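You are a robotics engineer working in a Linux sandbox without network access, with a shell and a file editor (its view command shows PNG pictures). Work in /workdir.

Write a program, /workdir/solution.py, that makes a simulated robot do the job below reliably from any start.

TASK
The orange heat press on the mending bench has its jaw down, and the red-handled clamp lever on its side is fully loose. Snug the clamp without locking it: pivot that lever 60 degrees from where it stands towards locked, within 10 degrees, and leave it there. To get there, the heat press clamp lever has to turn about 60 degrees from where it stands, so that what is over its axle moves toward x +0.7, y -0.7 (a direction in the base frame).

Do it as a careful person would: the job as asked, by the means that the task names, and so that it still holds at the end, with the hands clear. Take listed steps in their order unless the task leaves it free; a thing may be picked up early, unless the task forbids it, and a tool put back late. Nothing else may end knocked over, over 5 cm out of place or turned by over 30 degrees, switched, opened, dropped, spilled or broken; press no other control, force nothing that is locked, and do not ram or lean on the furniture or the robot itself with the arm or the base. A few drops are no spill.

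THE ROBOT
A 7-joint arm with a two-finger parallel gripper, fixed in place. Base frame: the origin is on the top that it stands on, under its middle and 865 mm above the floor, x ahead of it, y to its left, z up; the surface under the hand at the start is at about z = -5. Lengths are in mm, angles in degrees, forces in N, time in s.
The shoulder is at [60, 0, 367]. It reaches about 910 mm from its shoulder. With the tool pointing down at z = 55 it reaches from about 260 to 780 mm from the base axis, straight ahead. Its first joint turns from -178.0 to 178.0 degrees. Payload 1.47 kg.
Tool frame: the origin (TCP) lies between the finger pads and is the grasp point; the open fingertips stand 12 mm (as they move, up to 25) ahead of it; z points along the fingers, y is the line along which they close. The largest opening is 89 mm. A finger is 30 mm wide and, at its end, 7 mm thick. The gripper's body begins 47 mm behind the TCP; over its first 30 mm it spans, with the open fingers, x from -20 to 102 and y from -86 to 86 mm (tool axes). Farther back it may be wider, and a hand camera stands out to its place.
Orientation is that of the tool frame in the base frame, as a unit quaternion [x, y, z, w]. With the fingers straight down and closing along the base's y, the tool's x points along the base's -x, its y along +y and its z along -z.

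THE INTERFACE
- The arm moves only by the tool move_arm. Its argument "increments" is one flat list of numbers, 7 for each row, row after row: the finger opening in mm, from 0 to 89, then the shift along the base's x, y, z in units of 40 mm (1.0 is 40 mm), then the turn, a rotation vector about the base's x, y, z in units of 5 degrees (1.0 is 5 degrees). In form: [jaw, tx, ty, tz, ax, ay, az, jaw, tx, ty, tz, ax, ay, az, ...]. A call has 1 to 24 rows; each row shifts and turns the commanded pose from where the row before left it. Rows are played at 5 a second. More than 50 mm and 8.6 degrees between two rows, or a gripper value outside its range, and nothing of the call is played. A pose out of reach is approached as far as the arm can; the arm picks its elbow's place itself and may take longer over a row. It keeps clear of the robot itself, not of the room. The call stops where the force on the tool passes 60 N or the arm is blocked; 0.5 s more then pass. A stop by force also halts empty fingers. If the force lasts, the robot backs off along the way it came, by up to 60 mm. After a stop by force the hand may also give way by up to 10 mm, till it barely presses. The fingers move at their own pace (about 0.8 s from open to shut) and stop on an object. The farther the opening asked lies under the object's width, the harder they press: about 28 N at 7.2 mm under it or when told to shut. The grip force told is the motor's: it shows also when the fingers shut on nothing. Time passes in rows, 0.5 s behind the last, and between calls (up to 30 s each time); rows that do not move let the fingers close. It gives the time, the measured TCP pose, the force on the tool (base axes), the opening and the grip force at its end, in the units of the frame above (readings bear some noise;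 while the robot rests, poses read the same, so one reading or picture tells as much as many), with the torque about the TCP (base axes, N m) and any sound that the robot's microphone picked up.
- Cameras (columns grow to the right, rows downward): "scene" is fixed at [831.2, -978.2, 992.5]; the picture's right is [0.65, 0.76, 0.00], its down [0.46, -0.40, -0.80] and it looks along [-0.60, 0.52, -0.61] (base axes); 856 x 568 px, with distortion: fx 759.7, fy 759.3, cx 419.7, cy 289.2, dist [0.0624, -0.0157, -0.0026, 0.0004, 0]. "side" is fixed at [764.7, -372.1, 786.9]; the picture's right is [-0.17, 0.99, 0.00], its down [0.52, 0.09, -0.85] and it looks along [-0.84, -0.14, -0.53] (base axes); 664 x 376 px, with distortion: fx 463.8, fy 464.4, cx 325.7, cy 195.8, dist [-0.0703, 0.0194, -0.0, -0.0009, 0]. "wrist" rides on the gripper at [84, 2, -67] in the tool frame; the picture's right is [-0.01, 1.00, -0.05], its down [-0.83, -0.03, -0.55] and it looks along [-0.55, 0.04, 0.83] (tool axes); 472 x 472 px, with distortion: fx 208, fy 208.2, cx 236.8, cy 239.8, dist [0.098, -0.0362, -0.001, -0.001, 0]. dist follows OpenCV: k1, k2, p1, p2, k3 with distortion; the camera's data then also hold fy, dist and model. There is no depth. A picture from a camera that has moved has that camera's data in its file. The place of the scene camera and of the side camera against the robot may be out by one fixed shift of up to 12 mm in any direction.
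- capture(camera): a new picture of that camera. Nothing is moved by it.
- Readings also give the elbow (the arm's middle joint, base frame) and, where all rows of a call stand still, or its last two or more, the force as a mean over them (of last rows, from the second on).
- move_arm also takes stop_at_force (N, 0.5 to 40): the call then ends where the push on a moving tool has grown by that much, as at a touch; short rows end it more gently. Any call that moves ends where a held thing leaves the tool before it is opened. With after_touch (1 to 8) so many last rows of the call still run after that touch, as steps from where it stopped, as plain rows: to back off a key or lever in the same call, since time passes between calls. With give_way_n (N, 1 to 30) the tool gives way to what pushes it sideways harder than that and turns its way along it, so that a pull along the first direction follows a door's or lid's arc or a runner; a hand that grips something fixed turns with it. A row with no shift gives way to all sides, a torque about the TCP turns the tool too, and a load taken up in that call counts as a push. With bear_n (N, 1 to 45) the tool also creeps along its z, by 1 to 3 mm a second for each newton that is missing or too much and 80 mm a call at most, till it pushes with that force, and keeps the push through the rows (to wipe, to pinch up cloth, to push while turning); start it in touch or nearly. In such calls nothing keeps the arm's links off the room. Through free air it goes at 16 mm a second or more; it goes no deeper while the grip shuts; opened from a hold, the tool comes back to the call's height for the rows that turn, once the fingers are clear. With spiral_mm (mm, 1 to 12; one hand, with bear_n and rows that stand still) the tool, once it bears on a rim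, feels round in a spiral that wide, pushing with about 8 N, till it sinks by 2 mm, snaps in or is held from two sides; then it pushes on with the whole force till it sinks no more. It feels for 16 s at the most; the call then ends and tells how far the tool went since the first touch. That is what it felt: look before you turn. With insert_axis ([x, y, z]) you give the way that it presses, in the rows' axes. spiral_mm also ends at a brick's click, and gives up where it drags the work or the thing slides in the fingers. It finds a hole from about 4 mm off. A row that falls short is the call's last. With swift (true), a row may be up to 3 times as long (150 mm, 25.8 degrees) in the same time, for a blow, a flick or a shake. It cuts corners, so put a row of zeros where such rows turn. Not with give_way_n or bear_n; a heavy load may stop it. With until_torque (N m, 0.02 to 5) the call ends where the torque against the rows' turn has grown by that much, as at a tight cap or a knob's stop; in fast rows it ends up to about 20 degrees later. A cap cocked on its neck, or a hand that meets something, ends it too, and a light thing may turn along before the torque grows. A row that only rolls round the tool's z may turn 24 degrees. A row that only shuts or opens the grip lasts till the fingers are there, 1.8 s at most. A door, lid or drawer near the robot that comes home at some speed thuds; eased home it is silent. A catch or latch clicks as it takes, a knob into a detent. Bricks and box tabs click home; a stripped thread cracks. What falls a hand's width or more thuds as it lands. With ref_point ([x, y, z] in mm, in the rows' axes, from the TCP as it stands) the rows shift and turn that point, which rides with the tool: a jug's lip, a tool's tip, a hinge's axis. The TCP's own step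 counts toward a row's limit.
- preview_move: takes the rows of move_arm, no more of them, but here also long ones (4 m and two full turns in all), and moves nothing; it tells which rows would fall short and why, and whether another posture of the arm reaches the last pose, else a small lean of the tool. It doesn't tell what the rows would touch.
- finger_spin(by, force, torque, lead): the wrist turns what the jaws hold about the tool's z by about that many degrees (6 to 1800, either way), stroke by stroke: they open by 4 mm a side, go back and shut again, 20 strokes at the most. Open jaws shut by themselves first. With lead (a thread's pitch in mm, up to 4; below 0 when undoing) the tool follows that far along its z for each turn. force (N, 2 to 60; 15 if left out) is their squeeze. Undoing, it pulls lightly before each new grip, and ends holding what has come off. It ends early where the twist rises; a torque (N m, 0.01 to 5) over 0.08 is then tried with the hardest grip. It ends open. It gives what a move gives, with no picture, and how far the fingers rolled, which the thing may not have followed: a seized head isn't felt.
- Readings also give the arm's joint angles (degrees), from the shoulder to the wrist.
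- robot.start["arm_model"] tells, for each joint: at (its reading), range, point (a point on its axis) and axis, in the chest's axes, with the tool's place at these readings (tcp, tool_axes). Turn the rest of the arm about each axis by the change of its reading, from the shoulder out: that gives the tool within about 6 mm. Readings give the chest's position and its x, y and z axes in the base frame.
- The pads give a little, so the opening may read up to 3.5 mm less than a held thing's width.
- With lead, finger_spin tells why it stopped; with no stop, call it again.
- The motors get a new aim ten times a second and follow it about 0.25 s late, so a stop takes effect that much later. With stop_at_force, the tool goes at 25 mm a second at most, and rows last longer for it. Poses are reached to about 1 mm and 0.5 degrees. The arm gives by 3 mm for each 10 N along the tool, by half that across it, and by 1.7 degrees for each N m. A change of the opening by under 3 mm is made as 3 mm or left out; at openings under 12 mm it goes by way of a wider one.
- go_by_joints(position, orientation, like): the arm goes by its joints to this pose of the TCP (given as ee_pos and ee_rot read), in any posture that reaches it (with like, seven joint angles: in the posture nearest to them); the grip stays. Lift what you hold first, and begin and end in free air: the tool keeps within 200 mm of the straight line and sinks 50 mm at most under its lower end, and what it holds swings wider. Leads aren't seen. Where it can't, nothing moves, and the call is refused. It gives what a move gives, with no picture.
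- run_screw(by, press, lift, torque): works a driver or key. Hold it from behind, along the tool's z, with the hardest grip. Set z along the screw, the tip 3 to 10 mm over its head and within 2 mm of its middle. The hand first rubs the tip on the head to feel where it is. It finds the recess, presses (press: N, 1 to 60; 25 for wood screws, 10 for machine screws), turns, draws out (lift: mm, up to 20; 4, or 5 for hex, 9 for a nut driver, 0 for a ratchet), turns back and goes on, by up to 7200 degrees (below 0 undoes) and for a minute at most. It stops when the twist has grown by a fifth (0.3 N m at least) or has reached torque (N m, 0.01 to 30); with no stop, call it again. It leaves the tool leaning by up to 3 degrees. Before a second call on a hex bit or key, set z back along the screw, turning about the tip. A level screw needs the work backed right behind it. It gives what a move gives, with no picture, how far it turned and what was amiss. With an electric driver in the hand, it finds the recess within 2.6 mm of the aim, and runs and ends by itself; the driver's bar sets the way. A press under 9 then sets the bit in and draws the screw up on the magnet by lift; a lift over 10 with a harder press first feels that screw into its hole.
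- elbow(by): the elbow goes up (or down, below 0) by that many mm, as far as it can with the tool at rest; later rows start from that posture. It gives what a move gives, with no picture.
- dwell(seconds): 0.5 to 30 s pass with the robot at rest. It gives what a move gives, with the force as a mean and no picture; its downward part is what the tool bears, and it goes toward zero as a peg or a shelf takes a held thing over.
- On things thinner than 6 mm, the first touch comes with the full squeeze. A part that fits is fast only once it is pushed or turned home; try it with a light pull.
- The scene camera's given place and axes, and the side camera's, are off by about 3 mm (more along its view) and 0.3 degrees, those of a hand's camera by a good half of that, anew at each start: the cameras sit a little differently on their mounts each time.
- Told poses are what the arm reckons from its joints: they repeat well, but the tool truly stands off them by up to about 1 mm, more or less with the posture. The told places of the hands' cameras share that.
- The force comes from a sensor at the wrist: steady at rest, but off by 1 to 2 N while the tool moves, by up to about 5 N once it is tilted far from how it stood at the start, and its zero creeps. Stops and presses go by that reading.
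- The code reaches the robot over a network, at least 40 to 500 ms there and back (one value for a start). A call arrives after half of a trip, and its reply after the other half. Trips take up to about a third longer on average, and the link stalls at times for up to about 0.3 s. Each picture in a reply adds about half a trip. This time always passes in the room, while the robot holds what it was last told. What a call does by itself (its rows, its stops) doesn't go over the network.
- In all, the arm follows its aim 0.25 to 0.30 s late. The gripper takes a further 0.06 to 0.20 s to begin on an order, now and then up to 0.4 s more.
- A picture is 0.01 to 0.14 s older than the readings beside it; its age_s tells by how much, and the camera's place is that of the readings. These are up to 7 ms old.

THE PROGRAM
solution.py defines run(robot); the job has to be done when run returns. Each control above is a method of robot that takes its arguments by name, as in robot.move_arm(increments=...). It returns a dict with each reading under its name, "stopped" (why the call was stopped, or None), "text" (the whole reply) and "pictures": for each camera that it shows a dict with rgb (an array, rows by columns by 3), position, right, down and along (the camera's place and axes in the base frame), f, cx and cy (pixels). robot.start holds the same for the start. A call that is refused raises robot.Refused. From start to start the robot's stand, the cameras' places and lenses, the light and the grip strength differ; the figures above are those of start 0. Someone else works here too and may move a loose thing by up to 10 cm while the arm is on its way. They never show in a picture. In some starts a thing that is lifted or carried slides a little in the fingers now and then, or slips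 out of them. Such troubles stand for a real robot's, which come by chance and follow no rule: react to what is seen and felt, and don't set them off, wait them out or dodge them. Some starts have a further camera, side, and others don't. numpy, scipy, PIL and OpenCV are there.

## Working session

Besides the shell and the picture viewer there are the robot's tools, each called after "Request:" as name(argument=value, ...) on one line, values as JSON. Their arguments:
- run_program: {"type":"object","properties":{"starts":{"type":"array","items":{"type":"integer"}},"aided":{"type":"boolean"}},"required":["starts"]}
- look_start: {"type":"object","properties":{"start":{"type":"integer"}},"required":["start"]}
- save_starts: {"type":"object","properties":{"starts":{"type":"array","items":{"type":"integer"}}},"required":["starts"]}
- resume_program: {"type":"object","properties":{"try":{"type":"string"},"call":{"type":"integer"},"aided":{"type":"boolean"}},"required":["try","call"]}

Start 0 reads:
time: 0.0
ee_pos: [344.8, -308.5, 462.1]
ee_rot: [0.0, 1.0, -0.001, -0.001]
wrist_force: [0.0, 0.0, 0.0]
ft_torque: [0.0, 0.0, 0.0]
grip_width: 88.8
finger_force: 0.0
joint angles: [-44.4, -11.1, -2.5, 106.6, -0.6, 84.4, 133.2]
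elbow: [55.0, 1.9, 664.9]
chest position: [-0.3, 0.1, 366.9]
chest axes: [[1.0, -0.0001, 0.0], [0.0001, 1.0, 0.0], [0.0, 0.0, 1.0]]
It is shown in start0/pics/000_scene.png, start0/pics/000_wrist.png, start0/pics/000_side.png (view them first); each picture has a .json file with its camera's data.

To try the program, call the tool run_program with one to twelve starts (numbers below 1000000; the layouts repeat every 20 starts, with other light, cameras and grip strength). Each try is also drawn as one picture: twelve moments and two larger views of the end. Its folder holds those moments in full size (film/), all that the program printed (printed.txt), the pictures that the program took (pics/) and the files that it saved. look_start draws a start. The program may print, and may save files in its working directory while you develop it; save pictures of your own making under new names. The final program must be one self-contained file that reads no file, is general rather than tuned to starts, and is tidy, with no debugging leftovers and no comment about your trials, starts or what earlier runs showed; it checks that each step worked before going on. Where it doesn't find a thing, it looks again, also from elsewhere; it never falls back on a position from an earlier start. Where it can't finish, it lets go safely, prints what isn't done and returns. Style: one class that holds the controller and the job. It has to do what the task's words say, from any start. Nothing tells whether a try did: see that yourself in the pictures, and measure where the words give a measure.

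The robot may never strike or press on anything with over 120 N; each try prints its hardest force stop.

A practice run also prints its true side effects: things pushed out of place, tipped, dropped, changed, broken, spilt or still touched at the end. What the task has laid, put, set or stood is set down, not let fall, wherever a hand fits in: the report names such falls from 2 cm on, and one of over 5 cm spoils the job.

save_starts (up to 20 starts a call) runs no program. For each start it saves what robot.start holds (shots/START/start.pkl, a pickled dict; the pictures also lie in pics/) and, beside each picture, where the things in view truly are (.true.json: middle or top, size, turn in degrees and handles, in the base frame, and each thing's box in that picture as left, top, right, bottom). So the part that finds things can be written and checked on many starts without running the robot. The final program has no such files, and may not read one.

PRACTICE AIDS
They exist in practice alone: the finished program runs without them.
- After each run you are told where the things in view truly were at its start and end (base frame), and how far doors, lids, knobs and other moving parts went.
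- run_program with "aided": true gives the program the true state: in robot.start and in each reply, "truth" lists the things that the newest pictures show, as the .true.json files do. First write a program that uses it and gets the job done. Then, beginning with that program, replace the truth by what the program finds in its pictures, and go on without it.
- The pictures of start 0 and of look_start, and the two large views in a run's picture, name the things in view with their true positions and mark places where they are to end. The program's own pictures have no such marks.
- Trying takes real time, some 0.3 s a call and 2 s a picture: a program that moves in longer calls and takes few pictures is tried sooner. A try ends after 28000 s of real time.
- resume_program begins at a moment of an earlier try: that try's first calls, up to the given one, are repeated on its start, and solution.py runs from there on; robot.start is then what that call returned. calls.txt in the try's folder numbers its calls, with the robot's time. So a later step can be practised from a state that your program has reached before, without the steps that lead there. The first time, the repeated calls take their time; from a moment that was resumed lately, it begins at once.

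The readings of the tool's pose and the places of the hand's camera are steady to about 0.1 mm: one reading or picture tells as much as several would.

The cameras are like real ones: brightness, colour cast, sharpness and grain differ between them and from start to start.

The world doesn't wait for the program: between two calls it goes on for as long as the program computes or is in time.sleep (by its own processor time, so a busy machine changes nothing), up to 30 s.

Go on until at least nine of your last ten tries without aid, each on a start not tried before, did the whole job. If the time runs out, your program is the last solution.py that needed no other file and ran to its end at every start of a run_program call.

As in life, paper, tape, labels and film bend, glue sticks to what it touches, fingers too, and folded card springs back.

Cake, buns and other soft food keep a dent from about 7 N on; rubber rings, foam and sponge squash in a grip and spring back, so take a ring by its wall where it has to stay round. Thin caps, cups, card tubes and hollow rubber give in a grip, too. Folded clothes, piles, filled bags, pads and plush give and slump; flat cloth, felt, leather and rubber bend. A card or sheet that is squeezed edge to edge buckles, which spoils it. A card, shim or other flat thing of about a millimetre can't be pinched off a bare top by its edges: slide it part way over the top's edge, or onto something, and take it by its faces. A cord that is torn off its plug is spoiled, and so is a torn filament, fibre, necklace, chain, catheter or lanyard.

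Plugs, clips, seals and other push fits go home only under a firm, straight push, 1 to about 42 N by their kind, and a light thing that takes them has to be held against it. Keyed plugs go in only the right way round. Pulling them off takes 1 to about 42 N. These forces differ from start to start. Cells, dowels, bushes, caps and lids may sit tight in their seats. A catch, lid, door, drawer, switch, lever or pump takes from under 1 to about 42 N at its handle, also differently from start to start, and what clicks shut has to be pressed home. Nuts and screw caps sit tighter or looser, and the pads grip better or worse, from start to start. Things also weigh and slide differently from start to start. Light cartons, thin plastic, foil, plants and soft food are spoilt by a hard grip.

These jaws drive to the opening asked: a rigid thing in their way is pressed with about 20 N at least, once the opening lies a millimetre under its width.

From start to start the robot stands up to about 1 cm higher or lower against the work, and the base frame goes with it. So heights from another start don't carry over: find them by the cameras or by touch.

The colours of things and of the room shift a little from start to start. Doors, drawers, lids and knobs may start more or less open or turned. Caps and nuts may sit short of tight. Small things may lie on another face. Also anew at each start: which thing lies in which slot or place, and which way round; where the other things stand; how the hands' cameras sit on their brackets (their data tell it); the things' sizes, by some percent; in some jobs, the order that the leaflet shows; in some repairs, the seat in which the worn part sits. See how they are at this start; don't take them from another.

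```bash
cd /workdir; ls -laR . | head -50; cat start0/pics/*.json
```

```text
.:
total 16
drwxr-xr-x  4 agent agent 4096 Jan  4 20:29 .
drwxr-xr-x 22 root  root  4096 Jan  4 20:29 ..
drwxr-xr-x  2 agent agent 4096 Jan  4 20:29 pics
drwxr-xr-x  3 agent agent 4096 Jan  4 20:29 start0

./pics:
total 8
drwxr-xr-x 2 agent agent 4096 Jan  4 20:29 .
drwxr-xr-x 4 agent agent 4096 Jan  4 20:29 ..

./start0:
total 12
drwxr-xr-x 3 agent agent 4096 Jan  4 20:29 .
drwxr-xr-x 4 agent agent 4096 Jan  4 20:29 ..
drwxr-xr-x 2 agent agent 4096 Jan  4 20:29 pics

./start0/pics:
total 1240
drwxr-xr-x 2 agent agent   4096 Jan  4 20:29 .
drwxr-xr-x 3 agent agent   4096 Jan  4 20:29 ..
-rw-r--r-- 1 agent agent    273 Jan  1  1970 000_scene.json
-rw-r--r-- 1 agent agent 595610 Jan  1  1970 000_scene.png
-rw-r--r-- 1 agent agent    271 Jan  1  1970 000_side.json
-rw-r--r-- 1 agent agent 394401 Jan  1  1970 000_side.png
-rw-r--r-- 1 agent agent    272 Jan  1  1970 000_wrist.json
-rw-r--r-- 1 agent agent 251395 Jan  1  1970 000_wrist.png
{"position": [831.2, -978.2, 992.5], "right": [0.653, 0.7573, 0.0], "down": [0.4585, -0.3954, -0.7959], "along": [-0.6028, 0.5197, -0.6054], "f": 759.7, "cx": 419.7, "cy": 289.2, "fy": 759.3, "dist": [0.0624, -0.0157, -0.0026, 0.0004, 0], "model": "radial", "age_s": 0.037}{"position": [764.7, -372.1, 786.9], "right": [-0.1655, 0.9862, 0.0], "down": [0.5196, 0.0872, -0.85], "along": [-0.8383, -0.1406, -0.5268], "f": 463.8, "cx": 325.7, "cy": 195.8, "fy": 464.4, "dist": [-0.0703, 0.0194, -0.0, -0.0009, 0], "model": "radial", "age_s": 0.034}{"position": [259.6, -306.5, 527.8], "right": [0.0081, 0.9987, 0.0512], "down": [0.8345, -0.035, 0.5499], "along": [0.5509, 0.0383, -0.8337], "f": 208.0, "cx": 236.8, "cy": 239.8, "fy": 208.2, "dist": [0.098, -0.0362, -0.001, -0.001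, 0], "model": "radial", "age_s": 0.043}
```

View /workdir/start0/pics/000_scene.png

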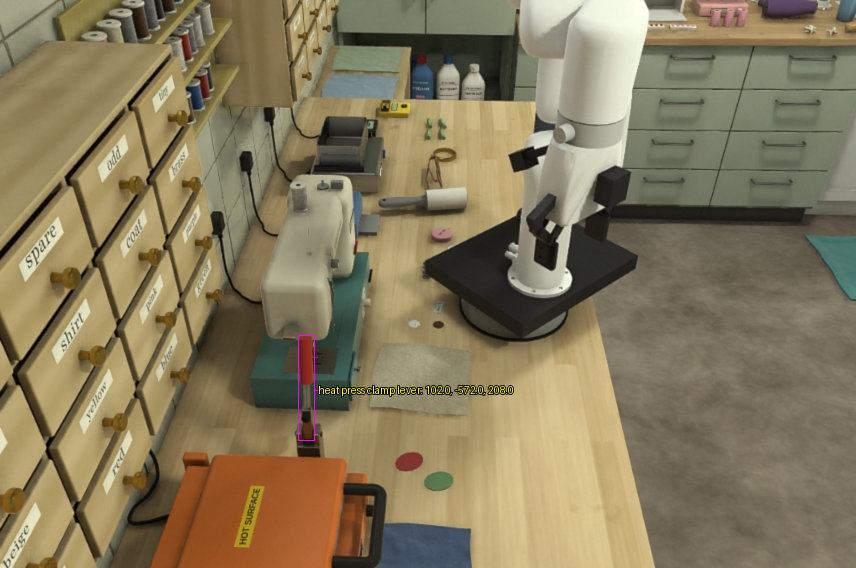

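View /workdir/start0/pics/000_wrist.png

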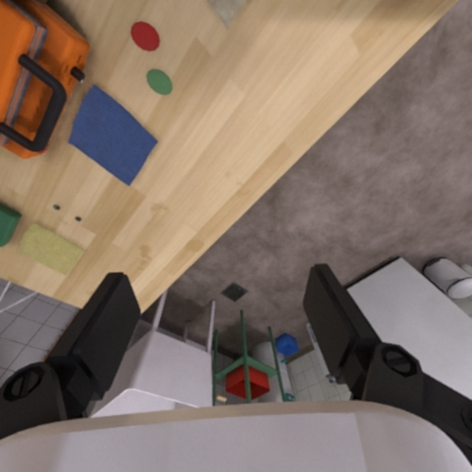

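View /workdir/start0/pics/000_side.png

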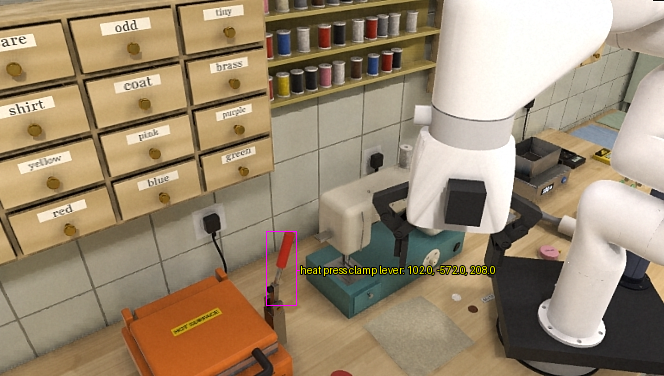

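Request:
save_starts(starts=[0,1,2,3,4,5,6,7,8,9,10,11,12,13,14,15,16,17,18,19])

```text
shots/0: start.pkl, pics/000_scene.true.json, pics/000_wrist.true.json, pics/000_side.true.json
shots/1: start.pkl, pics/000_scene.true.json, pics/000_wrist.true.json, pics/000_side.true.json
shots/2: start.pkl, pics/000_scene.true.json, pics/000_wrist.true.json, pics/000_side.true.json
shots/3: start.pkl, pics/000_scene.true.json, pics/000_wrist.true.json, pics/000_side.true.json
shots/4: start.pkl, pics/000_scene.true.json, pics/000_wrist.true.json, pics/000_side.true.json
shots/5: start.pkl, pics/000_scene.true.json, pics/000_wrist.true.json, pics/000_side.true.json
shots/6: start.pkl, pics/000_scene.true.json, pics/000_wrist.true.json, pics/000_side.true.json
shots/7: start.pkl, pics/000_scene.true.json, pics/000_wrist.true.json, pics/000_side.true.json
shots/8: start.pkl, pics/000_scene.true.json, pics/000_wrist.true.json, pics/000_side.true.json
shots/9: start.pkl, pics/000_scene.true.json, pics/000_wrist.true.json, pics/000_side.true.json
shots/10: start.pkl, pics/000_scene.true.json, pics/000_wrist.true.json, pics/000_side.true.json
shots/11: start.pkl, pics/000_scene.true.json, pics/000_wrist.true.json, pics/000_side.true.json
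shots/12: start.pkl, pics/000_scene.true.json, pics/000_wrist.true.json, pics/000_side.true.json
shots/13: start.pkl, pics/000_scene.true.json, pics/000_wrist.true.json, pics/000_side.true.json
shots/14: start.pkl, pics/000_scene.true.json, pics/000_wrist.true.json, pics/000_side.true.json
shots/15: start.pkl, pics/000_scene.true.json, pics/000_wrist.true.json, pics/000_side.true.json
shots/16: start.pkl, pics/000_scene.true.json, pics/000_wrist.true.json, pics/000_side.true.json
shots/17: start.pkl, pics/000_scene.true.json, pics/000_wrist.true.json, pics/000_side.true.json
shots/18: start.pkl, pics/000_scene.true.json, pics/000_wrist.true.json, pics/000_side.true.json
shots/19: start.pkl, pics/000_scene.true.json, pics/000_wrist.true.json, pics/000_side.true.json
```

```bash
cd /workdir; ls shots/0 shots/0/pics; cat shots/0/pics/*.true.json; python3 -c "
import pickle
s=pickle.load(open('shots/0/start.pkl','rb'))
for k,v in s.items():
    if k!='pictures': print(k,':',v)
for c,p in s['pictures'].items(): print(c,{k:(v if k!='rgb' else v.shape) for k,v in p.items()})
"
```

```text
shots/0:
pics
start.pkl

shots/0/pics:
000_scene.json
000_scene.png
000_scene.true.json
000_side.json
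000_side.png
000_side.true.json
000_wrist.json
000_wrist.png
000_wrist.true.json
{"time_s": 0.0, "things": [{"name": "heat press clamp lever", "centre": [102.0, -572.0, 208.0], "handles": [[93.0, -564.0, 245.0]], "moves": "turns", "axis": [-0.69, -0.73, 0.0], "pivot": [119.0, -588.0, 121.0], "now": 100.0, "shut_open": [0.0, 100.0], "box": [298, 335, 314, 440]}]}{"time_s": 0.0, "things": [{"name": "heat press clamp lever", "centre": [102.0, -572.0, 208.0], "handles": [[93.0, -564.0, 245.0]], "moves": "turns", "axis": [-0.69, -0.73, 0.0], "pivot": [119.0, -588.0, 121.0], "now": 100.0, "shut_open": [0.0, 100.0], "box": [266, 231, 296, 305]}]}{"time_s": 0.0, "things": [{"name": "heat press clamp lever", "centre": [102.0, -572.0, 208.0], "handles": [[93.0, -564.0, 245.0]], "moves": "turns", "axis": [-0.69, -0.73, 0.0], "pivot": [119.0, -588.0, 121.0], "now": 100.0, "shut_open": [0.0, 100.0]}]}stopped : None
text : time: 0.0
ee_pos: [344.8, -308.5, 462.1]
ee_rot: [0.0, 1.0, -0.001, -0.001]
wrist_force: [0.0, 0.0, 0.0]
ft_torque: [0.0, 0.0, 0.0]
grip_width: 88.8
finger_force: 0.0
joint angles: [-44.4, -11.1, -2.5, 106.6, -0.6, 84.4, 133.2]
elbow: [55.0, 1.9, 664.9]
chest position: [-0.3, 0.1, 366.9]
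chest axes: [[1.0, -0.0001, 0.0], [0.0001, 1.0, 0.0], [0.0, 0.0, 1.0]]
time : 0.0
ee_pos : [344.8, -308.5, 462.1]
ee_rot : [0.0, 1.0, -0.001, -0.001]
wrist_force : [0.0, 0.0, 0.0]
ft_torque : [0.0, 0.0, 0.0]
grip_width : 88.8
finger_force : 0.0
joint angles : [-44.4, -11.1, -2.5, 106.6, -0.6, 84.4, 133.2]
elbow : [55.0, 1.9, 664.9]
chest position : [-0.3, 0.1, 366.9]
chest axes : [[1.0, -0.0001, 0.0], [0.0001, 1.0, 0.0], [0.0, 0.0, 1.0]]
arm_model : {'at': [-44.38, -11.09, -2.49, 106.62, -0.61, 84.43, 133.22], 'range': [[-175.0, 175.0], [-116.0, 118.0], [-175.0, 175.0], [-3.0, 181.0], [-175.0, 175.0], [-95.0, 178.0], [-175.0, 175.0]], 'point': [[60.0, 0.0, 0.0], [60.0, 0.0, 0.0], [19.7, 39.4, 287.6], [54.9, 1.8, 297.7], [293.0, -252.5, 341.7], [293.0, -252.5, 341.7], [345.0, -308.1, 244.7]], 'axis': [[0.0, 0.0, 1.0], [0.6994, 0.7147, 0.0], [-0.1375, 0.1345, 0.9813], [0.7292, 0.6842, 0.0084], [0.6816, -0.7253, -0.0966], [0.7286, 0.685, -0.0022], [-0.0013, -0.0019, -1.0]], 'slides': [False, False, False, False, False, False, False], 'tcp': [344.8, -308.4, 94.9], 'tool_axes': [[-1.0, -0.0002, 0.0013], [-0.0002, 1.0, -0.0019], [-0.0013, -0.0019, -1.0]]}
scene {'position': array([ 831.2, -978.2,  992.5]), 'right': array([0.653 , 0.7573, 0.    ]), 'down': array([ 0.4585, -0.3954, -0.7959]), 'along': array([-0.6028,  0.5197, -0.6054]), 'f': 759.7, 'cx': 419.7, 'cy': 289.2, 'fy': 759.3, 'dist': array([ 0.0624, -0.0157, -0.0026,  0.0004,  0.    ]), 'model': 'radial', 'age_s': 0.037, 'rgb': (568, 856, 3)}
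wrist {'position': array([ 259.6, -306.5,  527.8]), 'right': array([0.0081, 0.9987, 0.0512]), 'down': array([ 0.8345, -0.035 ,  0.5499]), 'along': array([ 0.5509,  0.0383, -0.8337]), 'f': 208.0, 'cx': 236.8, 'cy': 239.8, 'fy': 208.2, 'dist': array([ 0.098 , -0.0362, -0.001 , -0.001 ,  0.    ]), 'model': 'radial', 'age_s': 0.043, 'rgb': (472, 472, 3)}
side {'position': array([ 764.7, -372.1,  786.9]), 'right': array([-0.1655,  0.9862,  0.    ]), 'down': array([ 0.5196,  0.0872, -0.85  ]), 'along': array([-0.8383, -0.1406, -0.5268]), 'f': 463.8, 'cx': 325.7, 'cy': 195.8, 'fy': 464.4, 'dist': array([-0.0703,  0.0194, -0.    , -0.0009,  0.    ]), 'model': 'radial', 'age_s': 0.034, 'rgb': (376, 664, 3)}
```

```bash
cd /workdir; cat > dump.py <<'E'
import pickle,json,numpy as np,sys,glob,os
from PIL import Image
for i in sorted(int(d) for d in os.listdir('shots')):
    s=pickle.load(open(f'shots/{i}/start.pkl','rb'))
    t=json.load(open(f'shots/{i}/pics/000_scene.true.json'))['things']
    for x in t:
        h=np.array(x['handles'][0])-x['pivot'];c=np.array(x['centre'])-x['pivot']
        print(i,len(t),x['pivot'],x['axis'],h,round(np.linalg.norm(h),1),round(np.linalg.norm(c),1),round(np.degrees(np.arctan2(np.hypot(*h[:2]),h[2])),1),x['now'],x['shut_open'],s['ee_pos'],s['ee_rot'],list(s['pictures']),s['pictures']['scene']['position'])
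E
python3 dump.py
python3 -c "
from PIL import Image
for cam in ['scene','side']:
  for b in range(2):
    W=Image.new('RGB',(640*3,425*4))
    for k in range(10):
        im=Image.open(f'shots/{b*10+k}/pics/000_{cam}.png');print(im.size,end='');im.thumbnail((640,425));W.paste(im,(k%3*640,k//3*425))
    W.save(f'm_{cam}{b}.png')
"
```

```text
0 1 [119.0, -588.0, 121.0] [-0.69, -0.73, 0.0] [-26.  24. 124.] 128.9 90.1 15.9 100.0 [0.0, 100.0] [344.8, -308.5, 462.1] [0.0, 1.0, -0.001, -0.001] ['scene', 'wrist', 'side'] [ 831.2 -978.2  992.5]
1 1 [603.0, 86.0, 122.0] [0.7, -0.72, 0.0] [-26. -25. 125.] 130.1 90.1 16.1 100.0 [0.0, 100.0] [277.7, 355.5, 413.6] [0.0, 1.0, 0.0, 0.0] ['scene', 'wrist', 'side'] [953.5 485.3 751.4]
2 10 [602.0, 157.0, 119.0] [0.78, -0.62, 0.0] [-22. -29. 125.] 130.2 90.1 16.2 100.0 [0.0, 100.0] [303.1, 103.1, 479.5] [0.0, 1.0, 0.0, 0.0] ['scene', 'wrist', 'side'] [831.1 409.2 878.1]
2 10 [418.0, -76.0, 228.0] [0.78, -0.62, 0.0] [-8.  6.  0.] 10.0 7.8 90.0 90.0 [0.0, 180.0] [303.1, 103.1, 479.5] [0.0, 1.0, 0.0, 0.0] ['scene', 'wrist', 'side'] [831.1 409.2 878.1]
(856, 568)(856, 568)(856, 568)(856, 568)(856, 568)(856, 568)(856, 568)(856, 568)(856, 568)(856, 568)(856, 568)(856, 568)(856, 568)(856, 568)(856, 568)(856, 568)(856, 568)(856, 568)(856, 568)(856, 568)(664, 376)(664, 376)(664, 376)(664, 376)(664, 376)(664, 376)(664, 376)(664, 376)(664, 376)(664, 376)(664, 376)(664, 376)(664, 376)(664, 376)(664, 376)(664, 376)(664, 376)(664, 376)(664, 376)(664, 376)Traceback (most recent call last):
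  File "/workdir/dump.py", line 7, in <module>
    h=np.array(x['handles'][0])-x['pivot'];c=np.array(x['centre'])-x['pivot']
               ~^^^^^^^^^^^
KeyError: 'handles'
```

View /workdir/m_scene0.png

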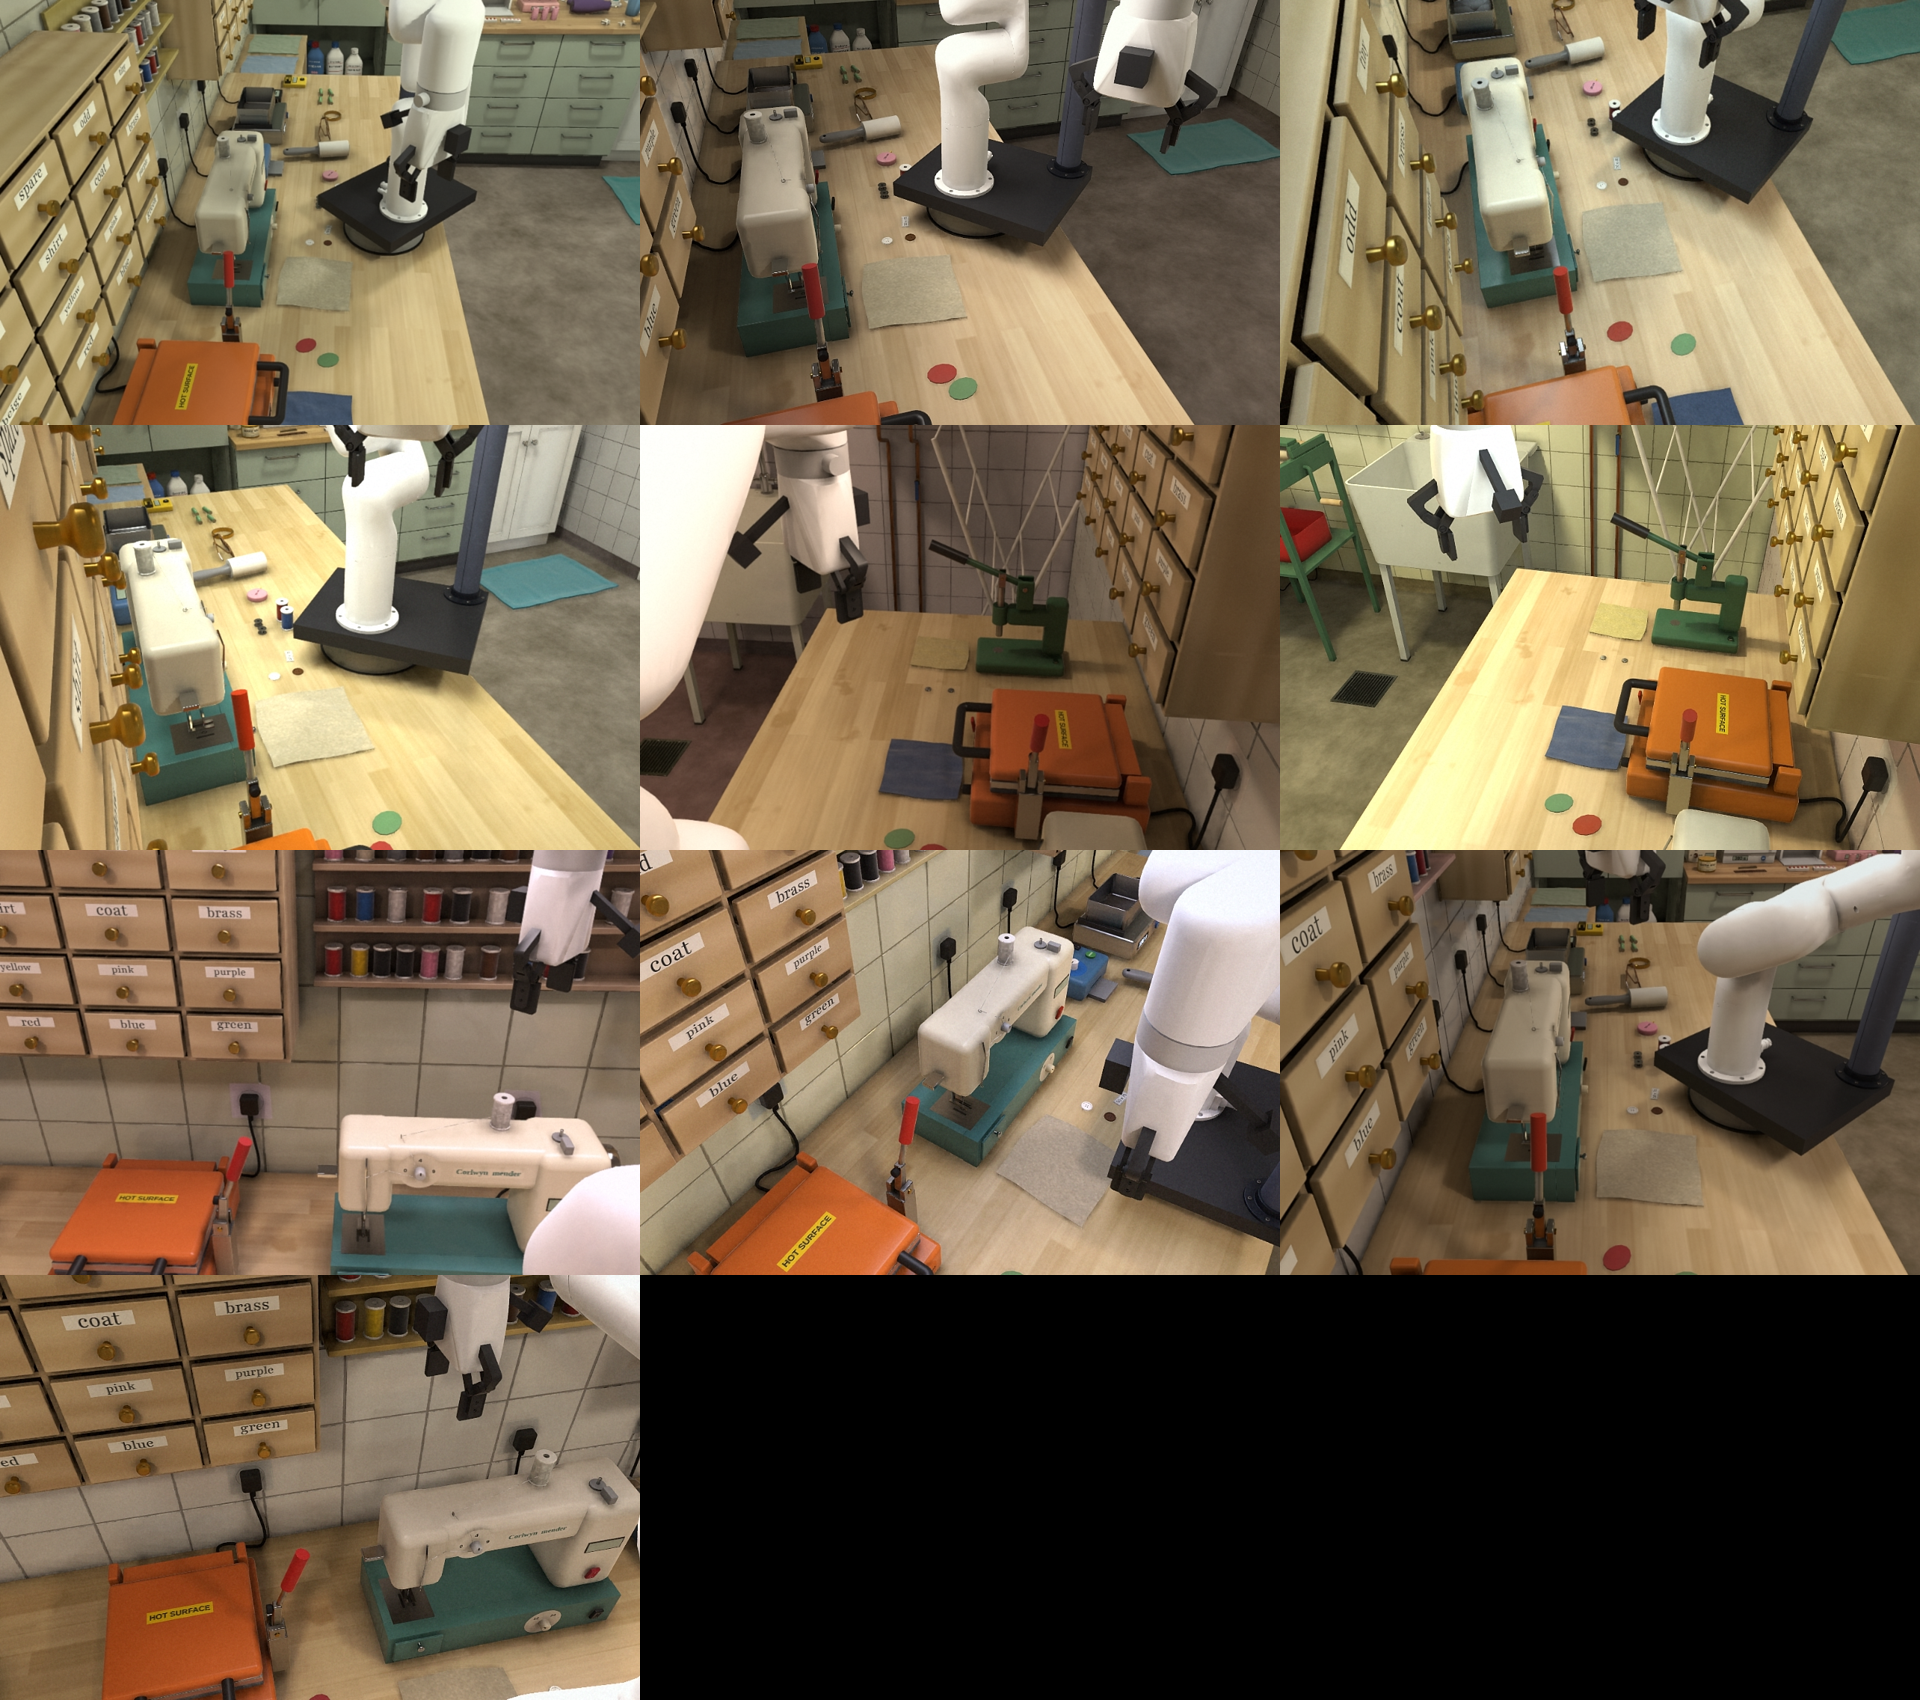

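View /workdir/m_scene1.png

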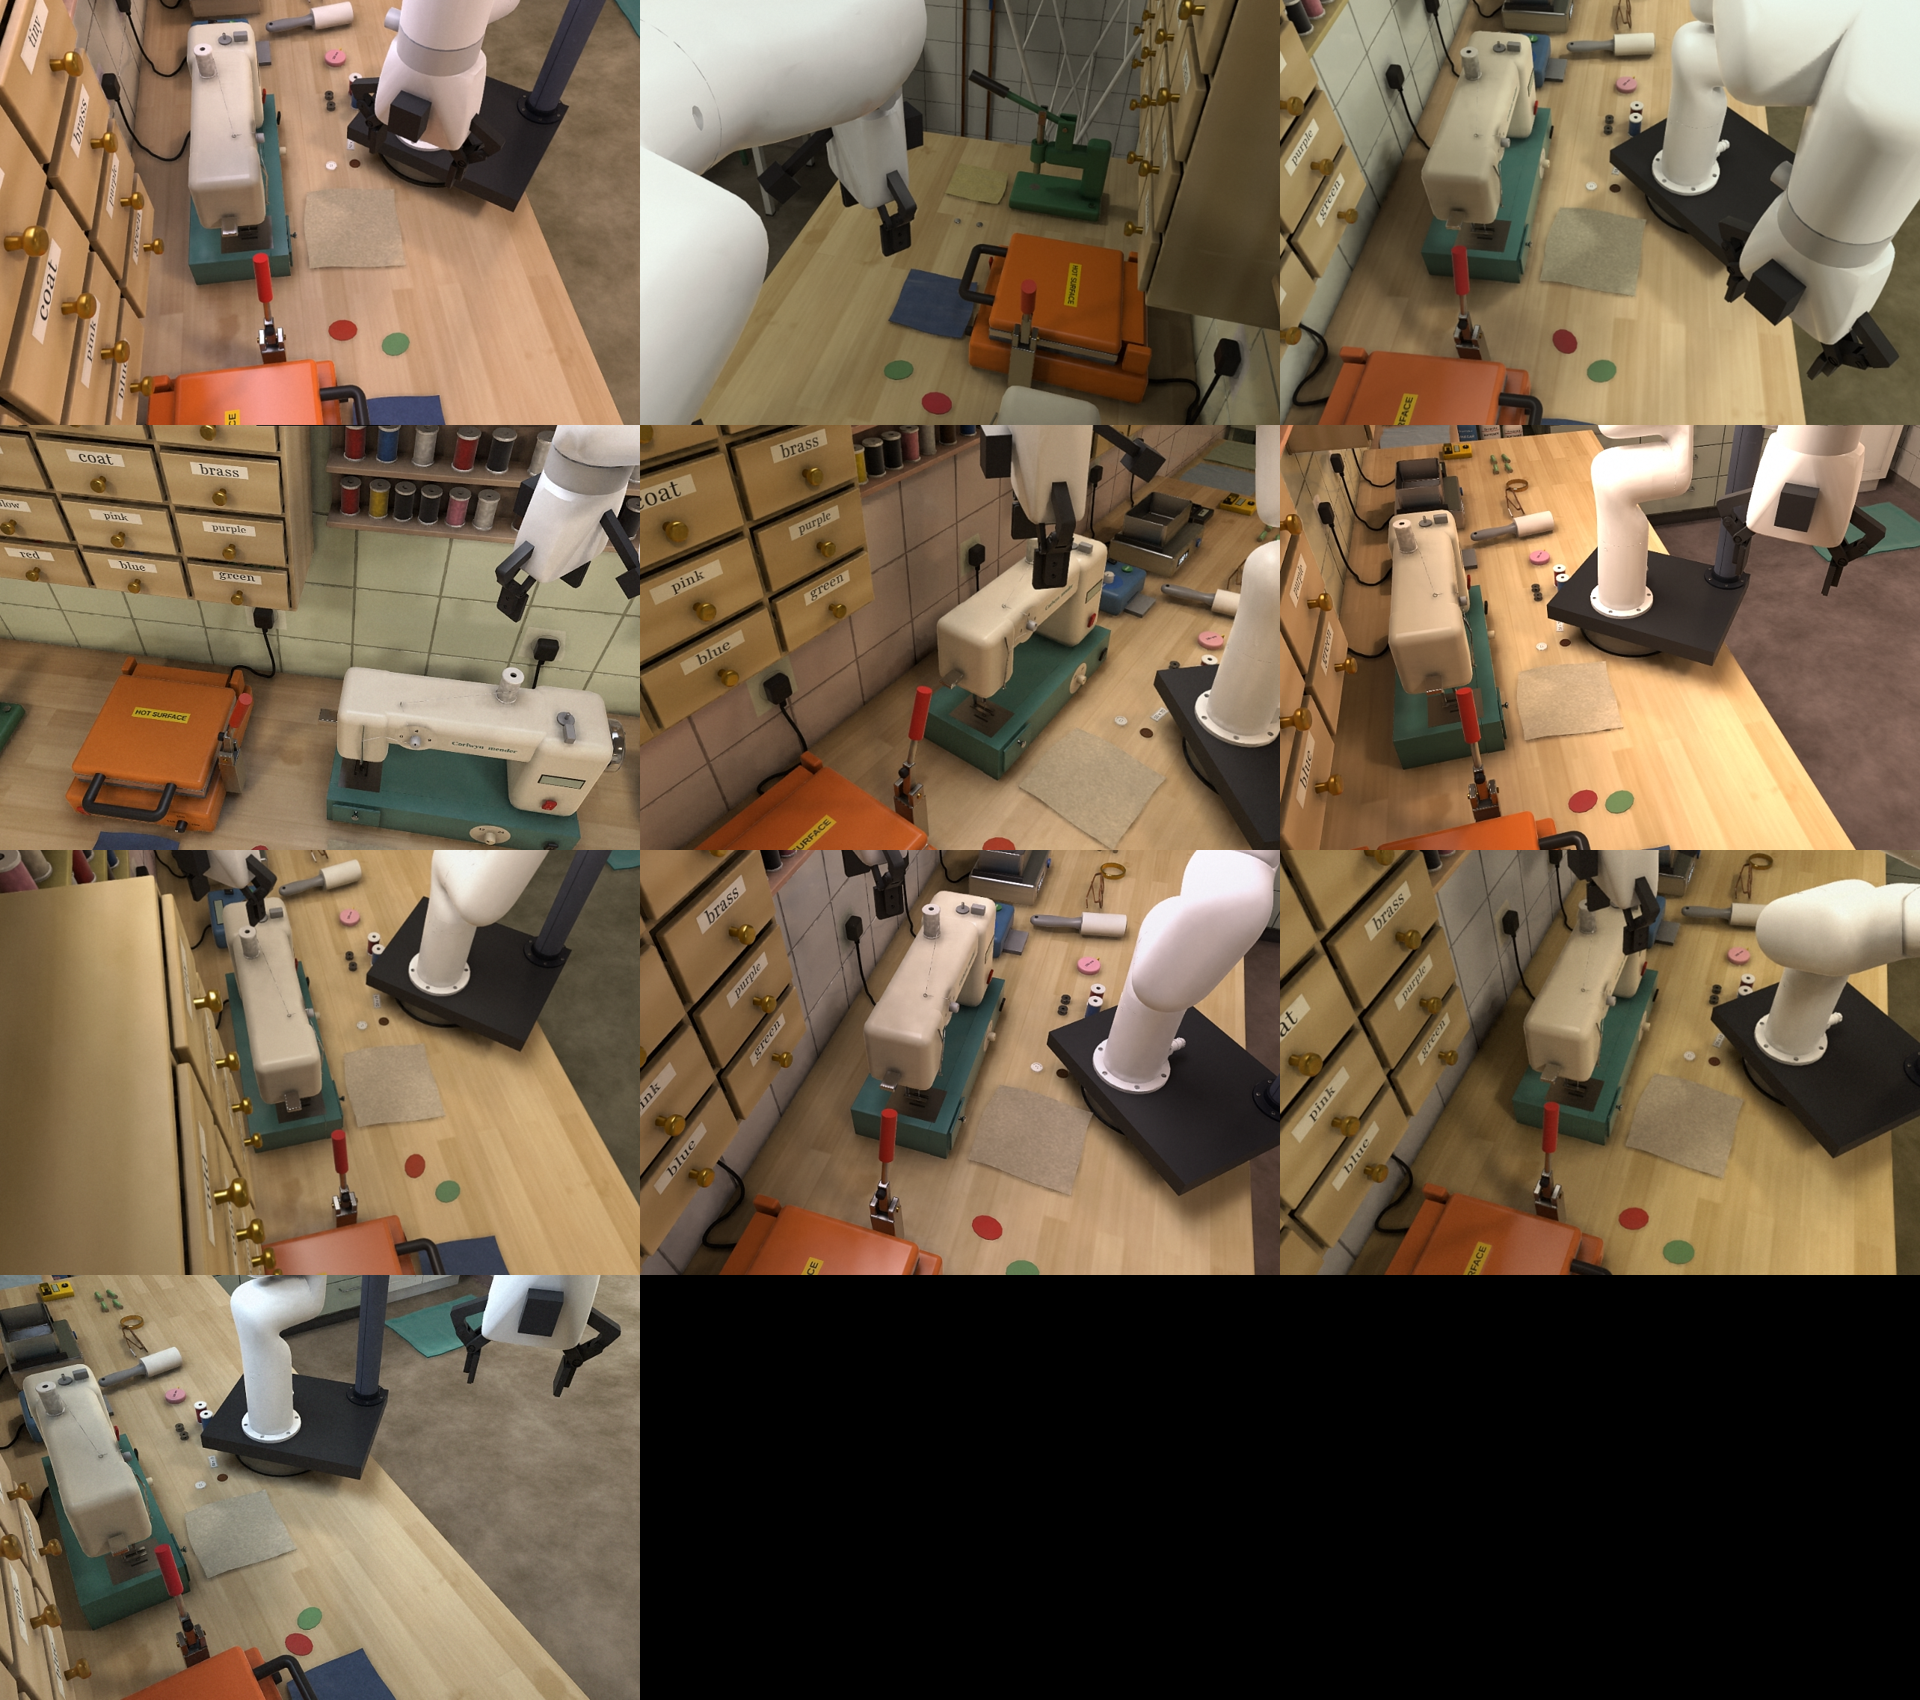

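```bash
cd /workdir; cat > dump.py <<'E'
import pickle,json,numpy as np,sys,glob,os
from PIL import Image
for i in sorted(int(d) for d in os.listdir('shots')):
    if i<int(sys.argv[1]): continue
    s=pickle.load(open(f'shots/{i}/start.pkl','rb'))
    t=json.load(open(f'shots/{i}/pics/000_scene.true.json'))['things']
    for x in t:
        if 'clamp lever' not in x['name']: continue
        h=np.array(x['handles'][0])-x['pivot'];c=np.array(x['centre'])-x['pivot']
        a=np.array(x['axis']);a/=np.linalg.norm(a);d=np.cross([0,0,1],a);M=np.array([d,np.cross([0,0,1],d),[0,0,1]])
        L=lambda p:(M@(np.array(p)-x['pivot'])).round().astype(int)
        print(i,x['pivot'],x['axis'][:2],round(np.linalg.norm(h),1),round(np.degrees(np.arctan2(h@d,h[2])),1),x['now'],'base',L([0,0,0]),'ee',L(s['ee_pos']),*[L(s['pictures'][c]['position']) for c in ('scene','side') if c in s['pictures']])
E
python3 dump.py 0; cat shots/2/pics/000_scene.true.json; python3 -c "
import pickle
for i in range(20):
    s=pickle.load(open(f'shots/{i}/start.pkl','rb'));print(i,s['ee_pos'],s['ee_rot'],s['joint angles'])
"
```

```text
0 [119.0, -588.0, 121.0] [-0.69, -0.73] 128.9 -15.9 100.0 base [-490  346 -121] ee [-28 358 341] [786 206 872] [321 600 666]
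1 [603.0, 86.0, 122.0] [0.7, -0.72] 130.1 -16.1 100.0 base [-492  359 -122] ee [-45 420 292] [530  42 629] [-621 -100  630]
2 [602.0, 157.0, 119.0] [0.78, -0.62] 130.2 -16.2 100.0 base [-497  374 -119] ee [-228  200  360] [340 -22 759] [-129  605  685]
3 [597.0, 11.0, 125.0] [0.64, -0.76] 129.4 -16.6 100.0 base [-464  376 -125] ee [-98 214 369] [483 -95 568] [130 661 569]
4 [540.0, 62.0, 124.0] [0.72, -0.7] 129.1 -16.2 100.0 base [-421  344 -124] ee [-36 267 315] [-640   74  624] [622 -74 985]
5 [112.0, -590.0, 125.0] [-0.66, -0.75] 129.2 -16.2 100.0 base [-474  369 -125] ee [ 32 293 346] [-591   20  688] [721  23 912]
6 [615.0, 73.0, 118.0] [0.64, -0.77] 129.4 -16.6 100.0 base [-520  337 -118] ee [-433  -33  375] [-208  678  638] [478  87 599]
7 [413.0, 416.0, 118.0] [0.99, -0.11] 129.2 -16.3 100.0 base [-459  365 -118] ee [-38 308 276] [370 352 746] [-514  -46  746]
8 [585.0, 121.0, 121.0] [0.77, -0.64] 130.3 -16.4 100.0 base [-467  373 -121] ee [-305   96  331] [497  80 573] [121 637 574]
9 [263.0, -386.0, 124.0] [-0.07, -1.0] 129.2 -16.2 100.0 base [-289  367 -124] ee [-260  -82  328] [ 23 485 752] [444 -77 643]
10 [577.0, -1.0, 117.0] [0.62, -0.78] 130.1 -16.2 100.0 base [-451  360 -117] ee [-76 192 293] [330  40 776] [ -4 586 695]
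11 [576.0, 71.0, 126.0] [0.68, -0.74] 129.3 -16.5 100.0 base [-472  337 -126] ee [-118  170  287] [-565  -35  682] [391  14 715]
12 [563.0, 52.0, 122.0] [0.71, -0.7] 130.3 -16.4 100.0 base [-432  364 -122] ee [102 369 306] [386 220 795] [ 897 -128 1301]
13 [578.0, 116.0, 123.0] [0.72, -0.69] 129.3 -16.5 100.0 base [-484  337 -123] ee [-409  -52  371] [-248  479  828] [275 -41 827]
14 [590.0, 79.0, 122.0] [0.7, -0.71] 129.3 -16.5 100.0 base [-476  358 -122] ee [-88 127 377] [359 376 643] [-590  -40  643]
15 [569.0, 12.0, 124.0] [0.62, -0.78] 129.0 -16.0 100.0 base [-453  345 -124] ee [  9 380 307] [491  49 671] [-590 -122  641]
16 [591.0, 78.0, 121.0] [0.68, -0.73] 129.3 -16.5 100.0 base [-486  346 -121] ee [-357  -89  310] [259 -74 813] [-212  570  678]
17 [541.0, 63.0, 124.0] [0.71, -0.7] 129.3 -16.5 100.0 base [-425  341 -124] ee [-208  -66  363] [344 192 731] [-44 612 574]
18 [576.0, 91.0, 121.0] [0.72, -0.69] 129.3 -16.5 100.0 base [-464  353 -121] ee [-232   30  316] [339 183 750] [-804 -118  918]
19 [583.0, 69.0, 126.0] [0.7, -0.72] 129.1 -16.2 100.0 base [-466  357 -126] ee [ 63 432 346] [447 -31 708] [725 500 929]
{"time_s": 0.0, "things": [{"name": "heat press clamp lever", "centre": [588.0, 138.0, 206.0], "handles": [[580.0, 128.0, 244.0]], "moves": "turns", "axis": [0.78, -0.62, 0.0], "pivot": [602.0, 157.0, 119.0], "now": 100.0, "shut_open": [0.0, 100.0], "box": [365, 356, 398, 475]}, {"name": "thread tension dial", "centre": [412.0, -71.0, 228.0], "handles": [[410.0, -70.0, 228.0]], "moves": "turns", "axis": [0.78, -0.62, 0.0], "pivot": [418.0, -76.0, 228.0], "now": 90.0, "shut_open": [0.0, 180.0], "box": [343, 210, 356, 223]}, {"name": "thread spool", "centre": [396.0, -215.0, 288.0], "size": [30.0, 30.0, 50.0], "yaw": 142.0, "tilt": 0, "foot_top_z": [263.0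, 313.0], "box": [255, 103, 286, 148]}, {"name": "bobbin winder", "centre": [308.0, -247.0, 271.0], "handles": [[299.0, -241.0, 275.0]], "moves": "slides", "axis": [-0.62, -0.78, 0.0], "now": 0.0, "shut_open": [0.0, 14.0], "box": [281, 86, 320, 106]}, {"name": "presser foot lever", "centre": [528.0, -15.0, 157.0], "handles": [[544.0, 3.0, 182.0]], "moves": "slides", "axis": [0.0, 0.0, -1.0], "now": 0.2, "shut_open": [0.0, 15.0], "box": [311, 317, 353, 344]}, {"name": "coat button", "centre": [707.0, 41.0, 600.0], "size": [22.0, 21.0, 3.0], "yaw": -112.0, "tilt": 0, "foot_top_z": [599.0, 602.0], "box": [65, 137, 80, 157]}, {"name": "purple button drawer", "centre": [724.0, 38.0, 446.0], "handles": [[673.0, 78.0, 452.0]], "moves": "slides", "axis": [-0.78, 0.62, 0.0], "now": 0.0, "shut_open": [0.0, 110.0], "box": [180, 192, 238, 399]}, {"name": "brass button drawer", "centre": [724.0, 38.0, 531.0], "handles": [[673.0, 78.0, 537.0]], "moves": "slides", "axis": [-0.78, 0.62, 0.0], "now": 0.0, "shut_open": [0.0, 110.0], "box": [133, 100, 210, 333]}, {"name": "green button drawer", "centre": [724.0, 38.0, 361.0], "handles": [[673.0, 78.0, 367.0]], "moves": "slides", "axis": [-0.78, 0.62, 0.0], "now": 0.0, "shut_open": [0.0, 110.0], "box": [213, 263, 259, 450]}, {"name": "tiny button drawer", "centre": [724.0, 38.0, 616.0], "handles": [[673.0, 78.0, 622.0]], "moves": "slides", "axis": [-0.78, 0.62, 0.0], "now": 0.0, "shut_open": [0.0, 110.0], "box": [59, -19, 172, 243]}]}0 [344.8, -308.5, 462.1] [0.0, 1.0, -0.001, -0.001] [-44.4, -11.1, -2.5, 106.6, -0.6, 84.4, 133.2]
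1 [277.7, 355.5, 413.6] [0.0, 1.0, 0.0, 0.0] [50.8, -12.3, 6.9, 115.6, 1.5, 76.6, -122.7]
2 [303.1, 103.1, 479.5] [0.0, 1.0, 0.0, 0.0] [60.6, -44.9, -21.6, 125.3, -15.2, 97.2, -137.0]
3 [384.4, 111.4, 494.4] [0.0, 1.0, 0.0, 0.0] [66.4, -31.2, -32.5, 112.5, -16.2, 94.4, -143.5]
4 [323.8, 222.4, 439.2] [-0.001, 1.0, 0.0, 0.001] [46.0, -26.0, -4.5, 123.4, -2.0, 82.5, -137.9]
5 [329.2, -391.2, 470.5] [-0.001, 1.0, 0.0, 0.001] [-56.3, -0.1, 0.8, 93.4, 0.0, 86.6, 124.4]
6 [303.7, -229.3, 493.2] [0.0, 1.0, 0.0, 0.0] [-40.9, -26.1, -1.7, 114.5, -0.7, 91.6, 137.5]
7 [102.8, 412.0, 394.4] [0.0, 1.0, 0.0, 0.0] [76.5, -12.6, 6.9, 119.1, 1.6, 73.4, -97.2]
8 [316.0, -52.6, 452.2] [0.001, 1.0, 0.0, 0.001] [-77.4, -59.1, 33.8, 129.1, 29.4, 103.2, 129.0]
9 [-2.6, -450.1, 452.4] [0.0, 1.0, 0.0, 0.0] [-100.0, -4.5, 2.0, 101.4, 0.2, 83.2, 81.9]
10 [397.8, 102.3, 410.3] [0.001, 1.0, -0.001, 0.001] [63.8, -32.2, -36.2, 126.3, -18.7, 81.1, -144.9]
11 [374.0, 116.5, 413.3] [0.0, 1.0, 0.001, 0.0] [70.3, -37.7, -36.7, 128.3, -21.5, 83.9, -137.8]
12 [371.4, 383.5, 427.5] [0.0, 1.0, 0.0, 0.0] [43.9, 2.9, 7.2, 97.0, -0.4, 80.1, -128.8]
13 [332.2, -215.0, 494.2] [0.0, 1.0, 0.001, -0.001] [-39.1, -23.6, 0.6, 112.4, 0.2, 91.3, 141.4]
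14 [438.1, 107.7, 498.8] [0.002, 1.0, 0.001, 0.0] [89.1, -30.7, -51.9, 102.8, -23.8, 96.6, -141.3]
15 [339.5, 314.5, 430.8] [0.0, 1.0, 0.0, 0.0] [41.0, -11.4, 6.6, 112.0, 1.3, 79.4, -132.7]
16 [390.5, -230.2, 431.3] [-0.001, 1.0, 0.0, -0.001] [-45.5, -15.0, 9.2, 115.1, 2.4, 79.8, 142.9]
17 [442.4, -131.3, 487.3] [-0.001, 1.0, 0.001, -0.001] [-46.1, -14.4, 22.7, 104.3, 5.5, 89.1, 155.9]
18 [393.7, -55.3, 436.8] [0.0, 1.0, 0.0, 0.0] [-93.9, -59.0, 47.9, 120.8, 40.9, 103.3, 127.0]
19 [326.6, 422.6, 472.5] [0.0, 1.0, 0.0, 0.0] [52.1, 5.2, 6.1, 86.9, -0.6, 87.9, -121.8]
```

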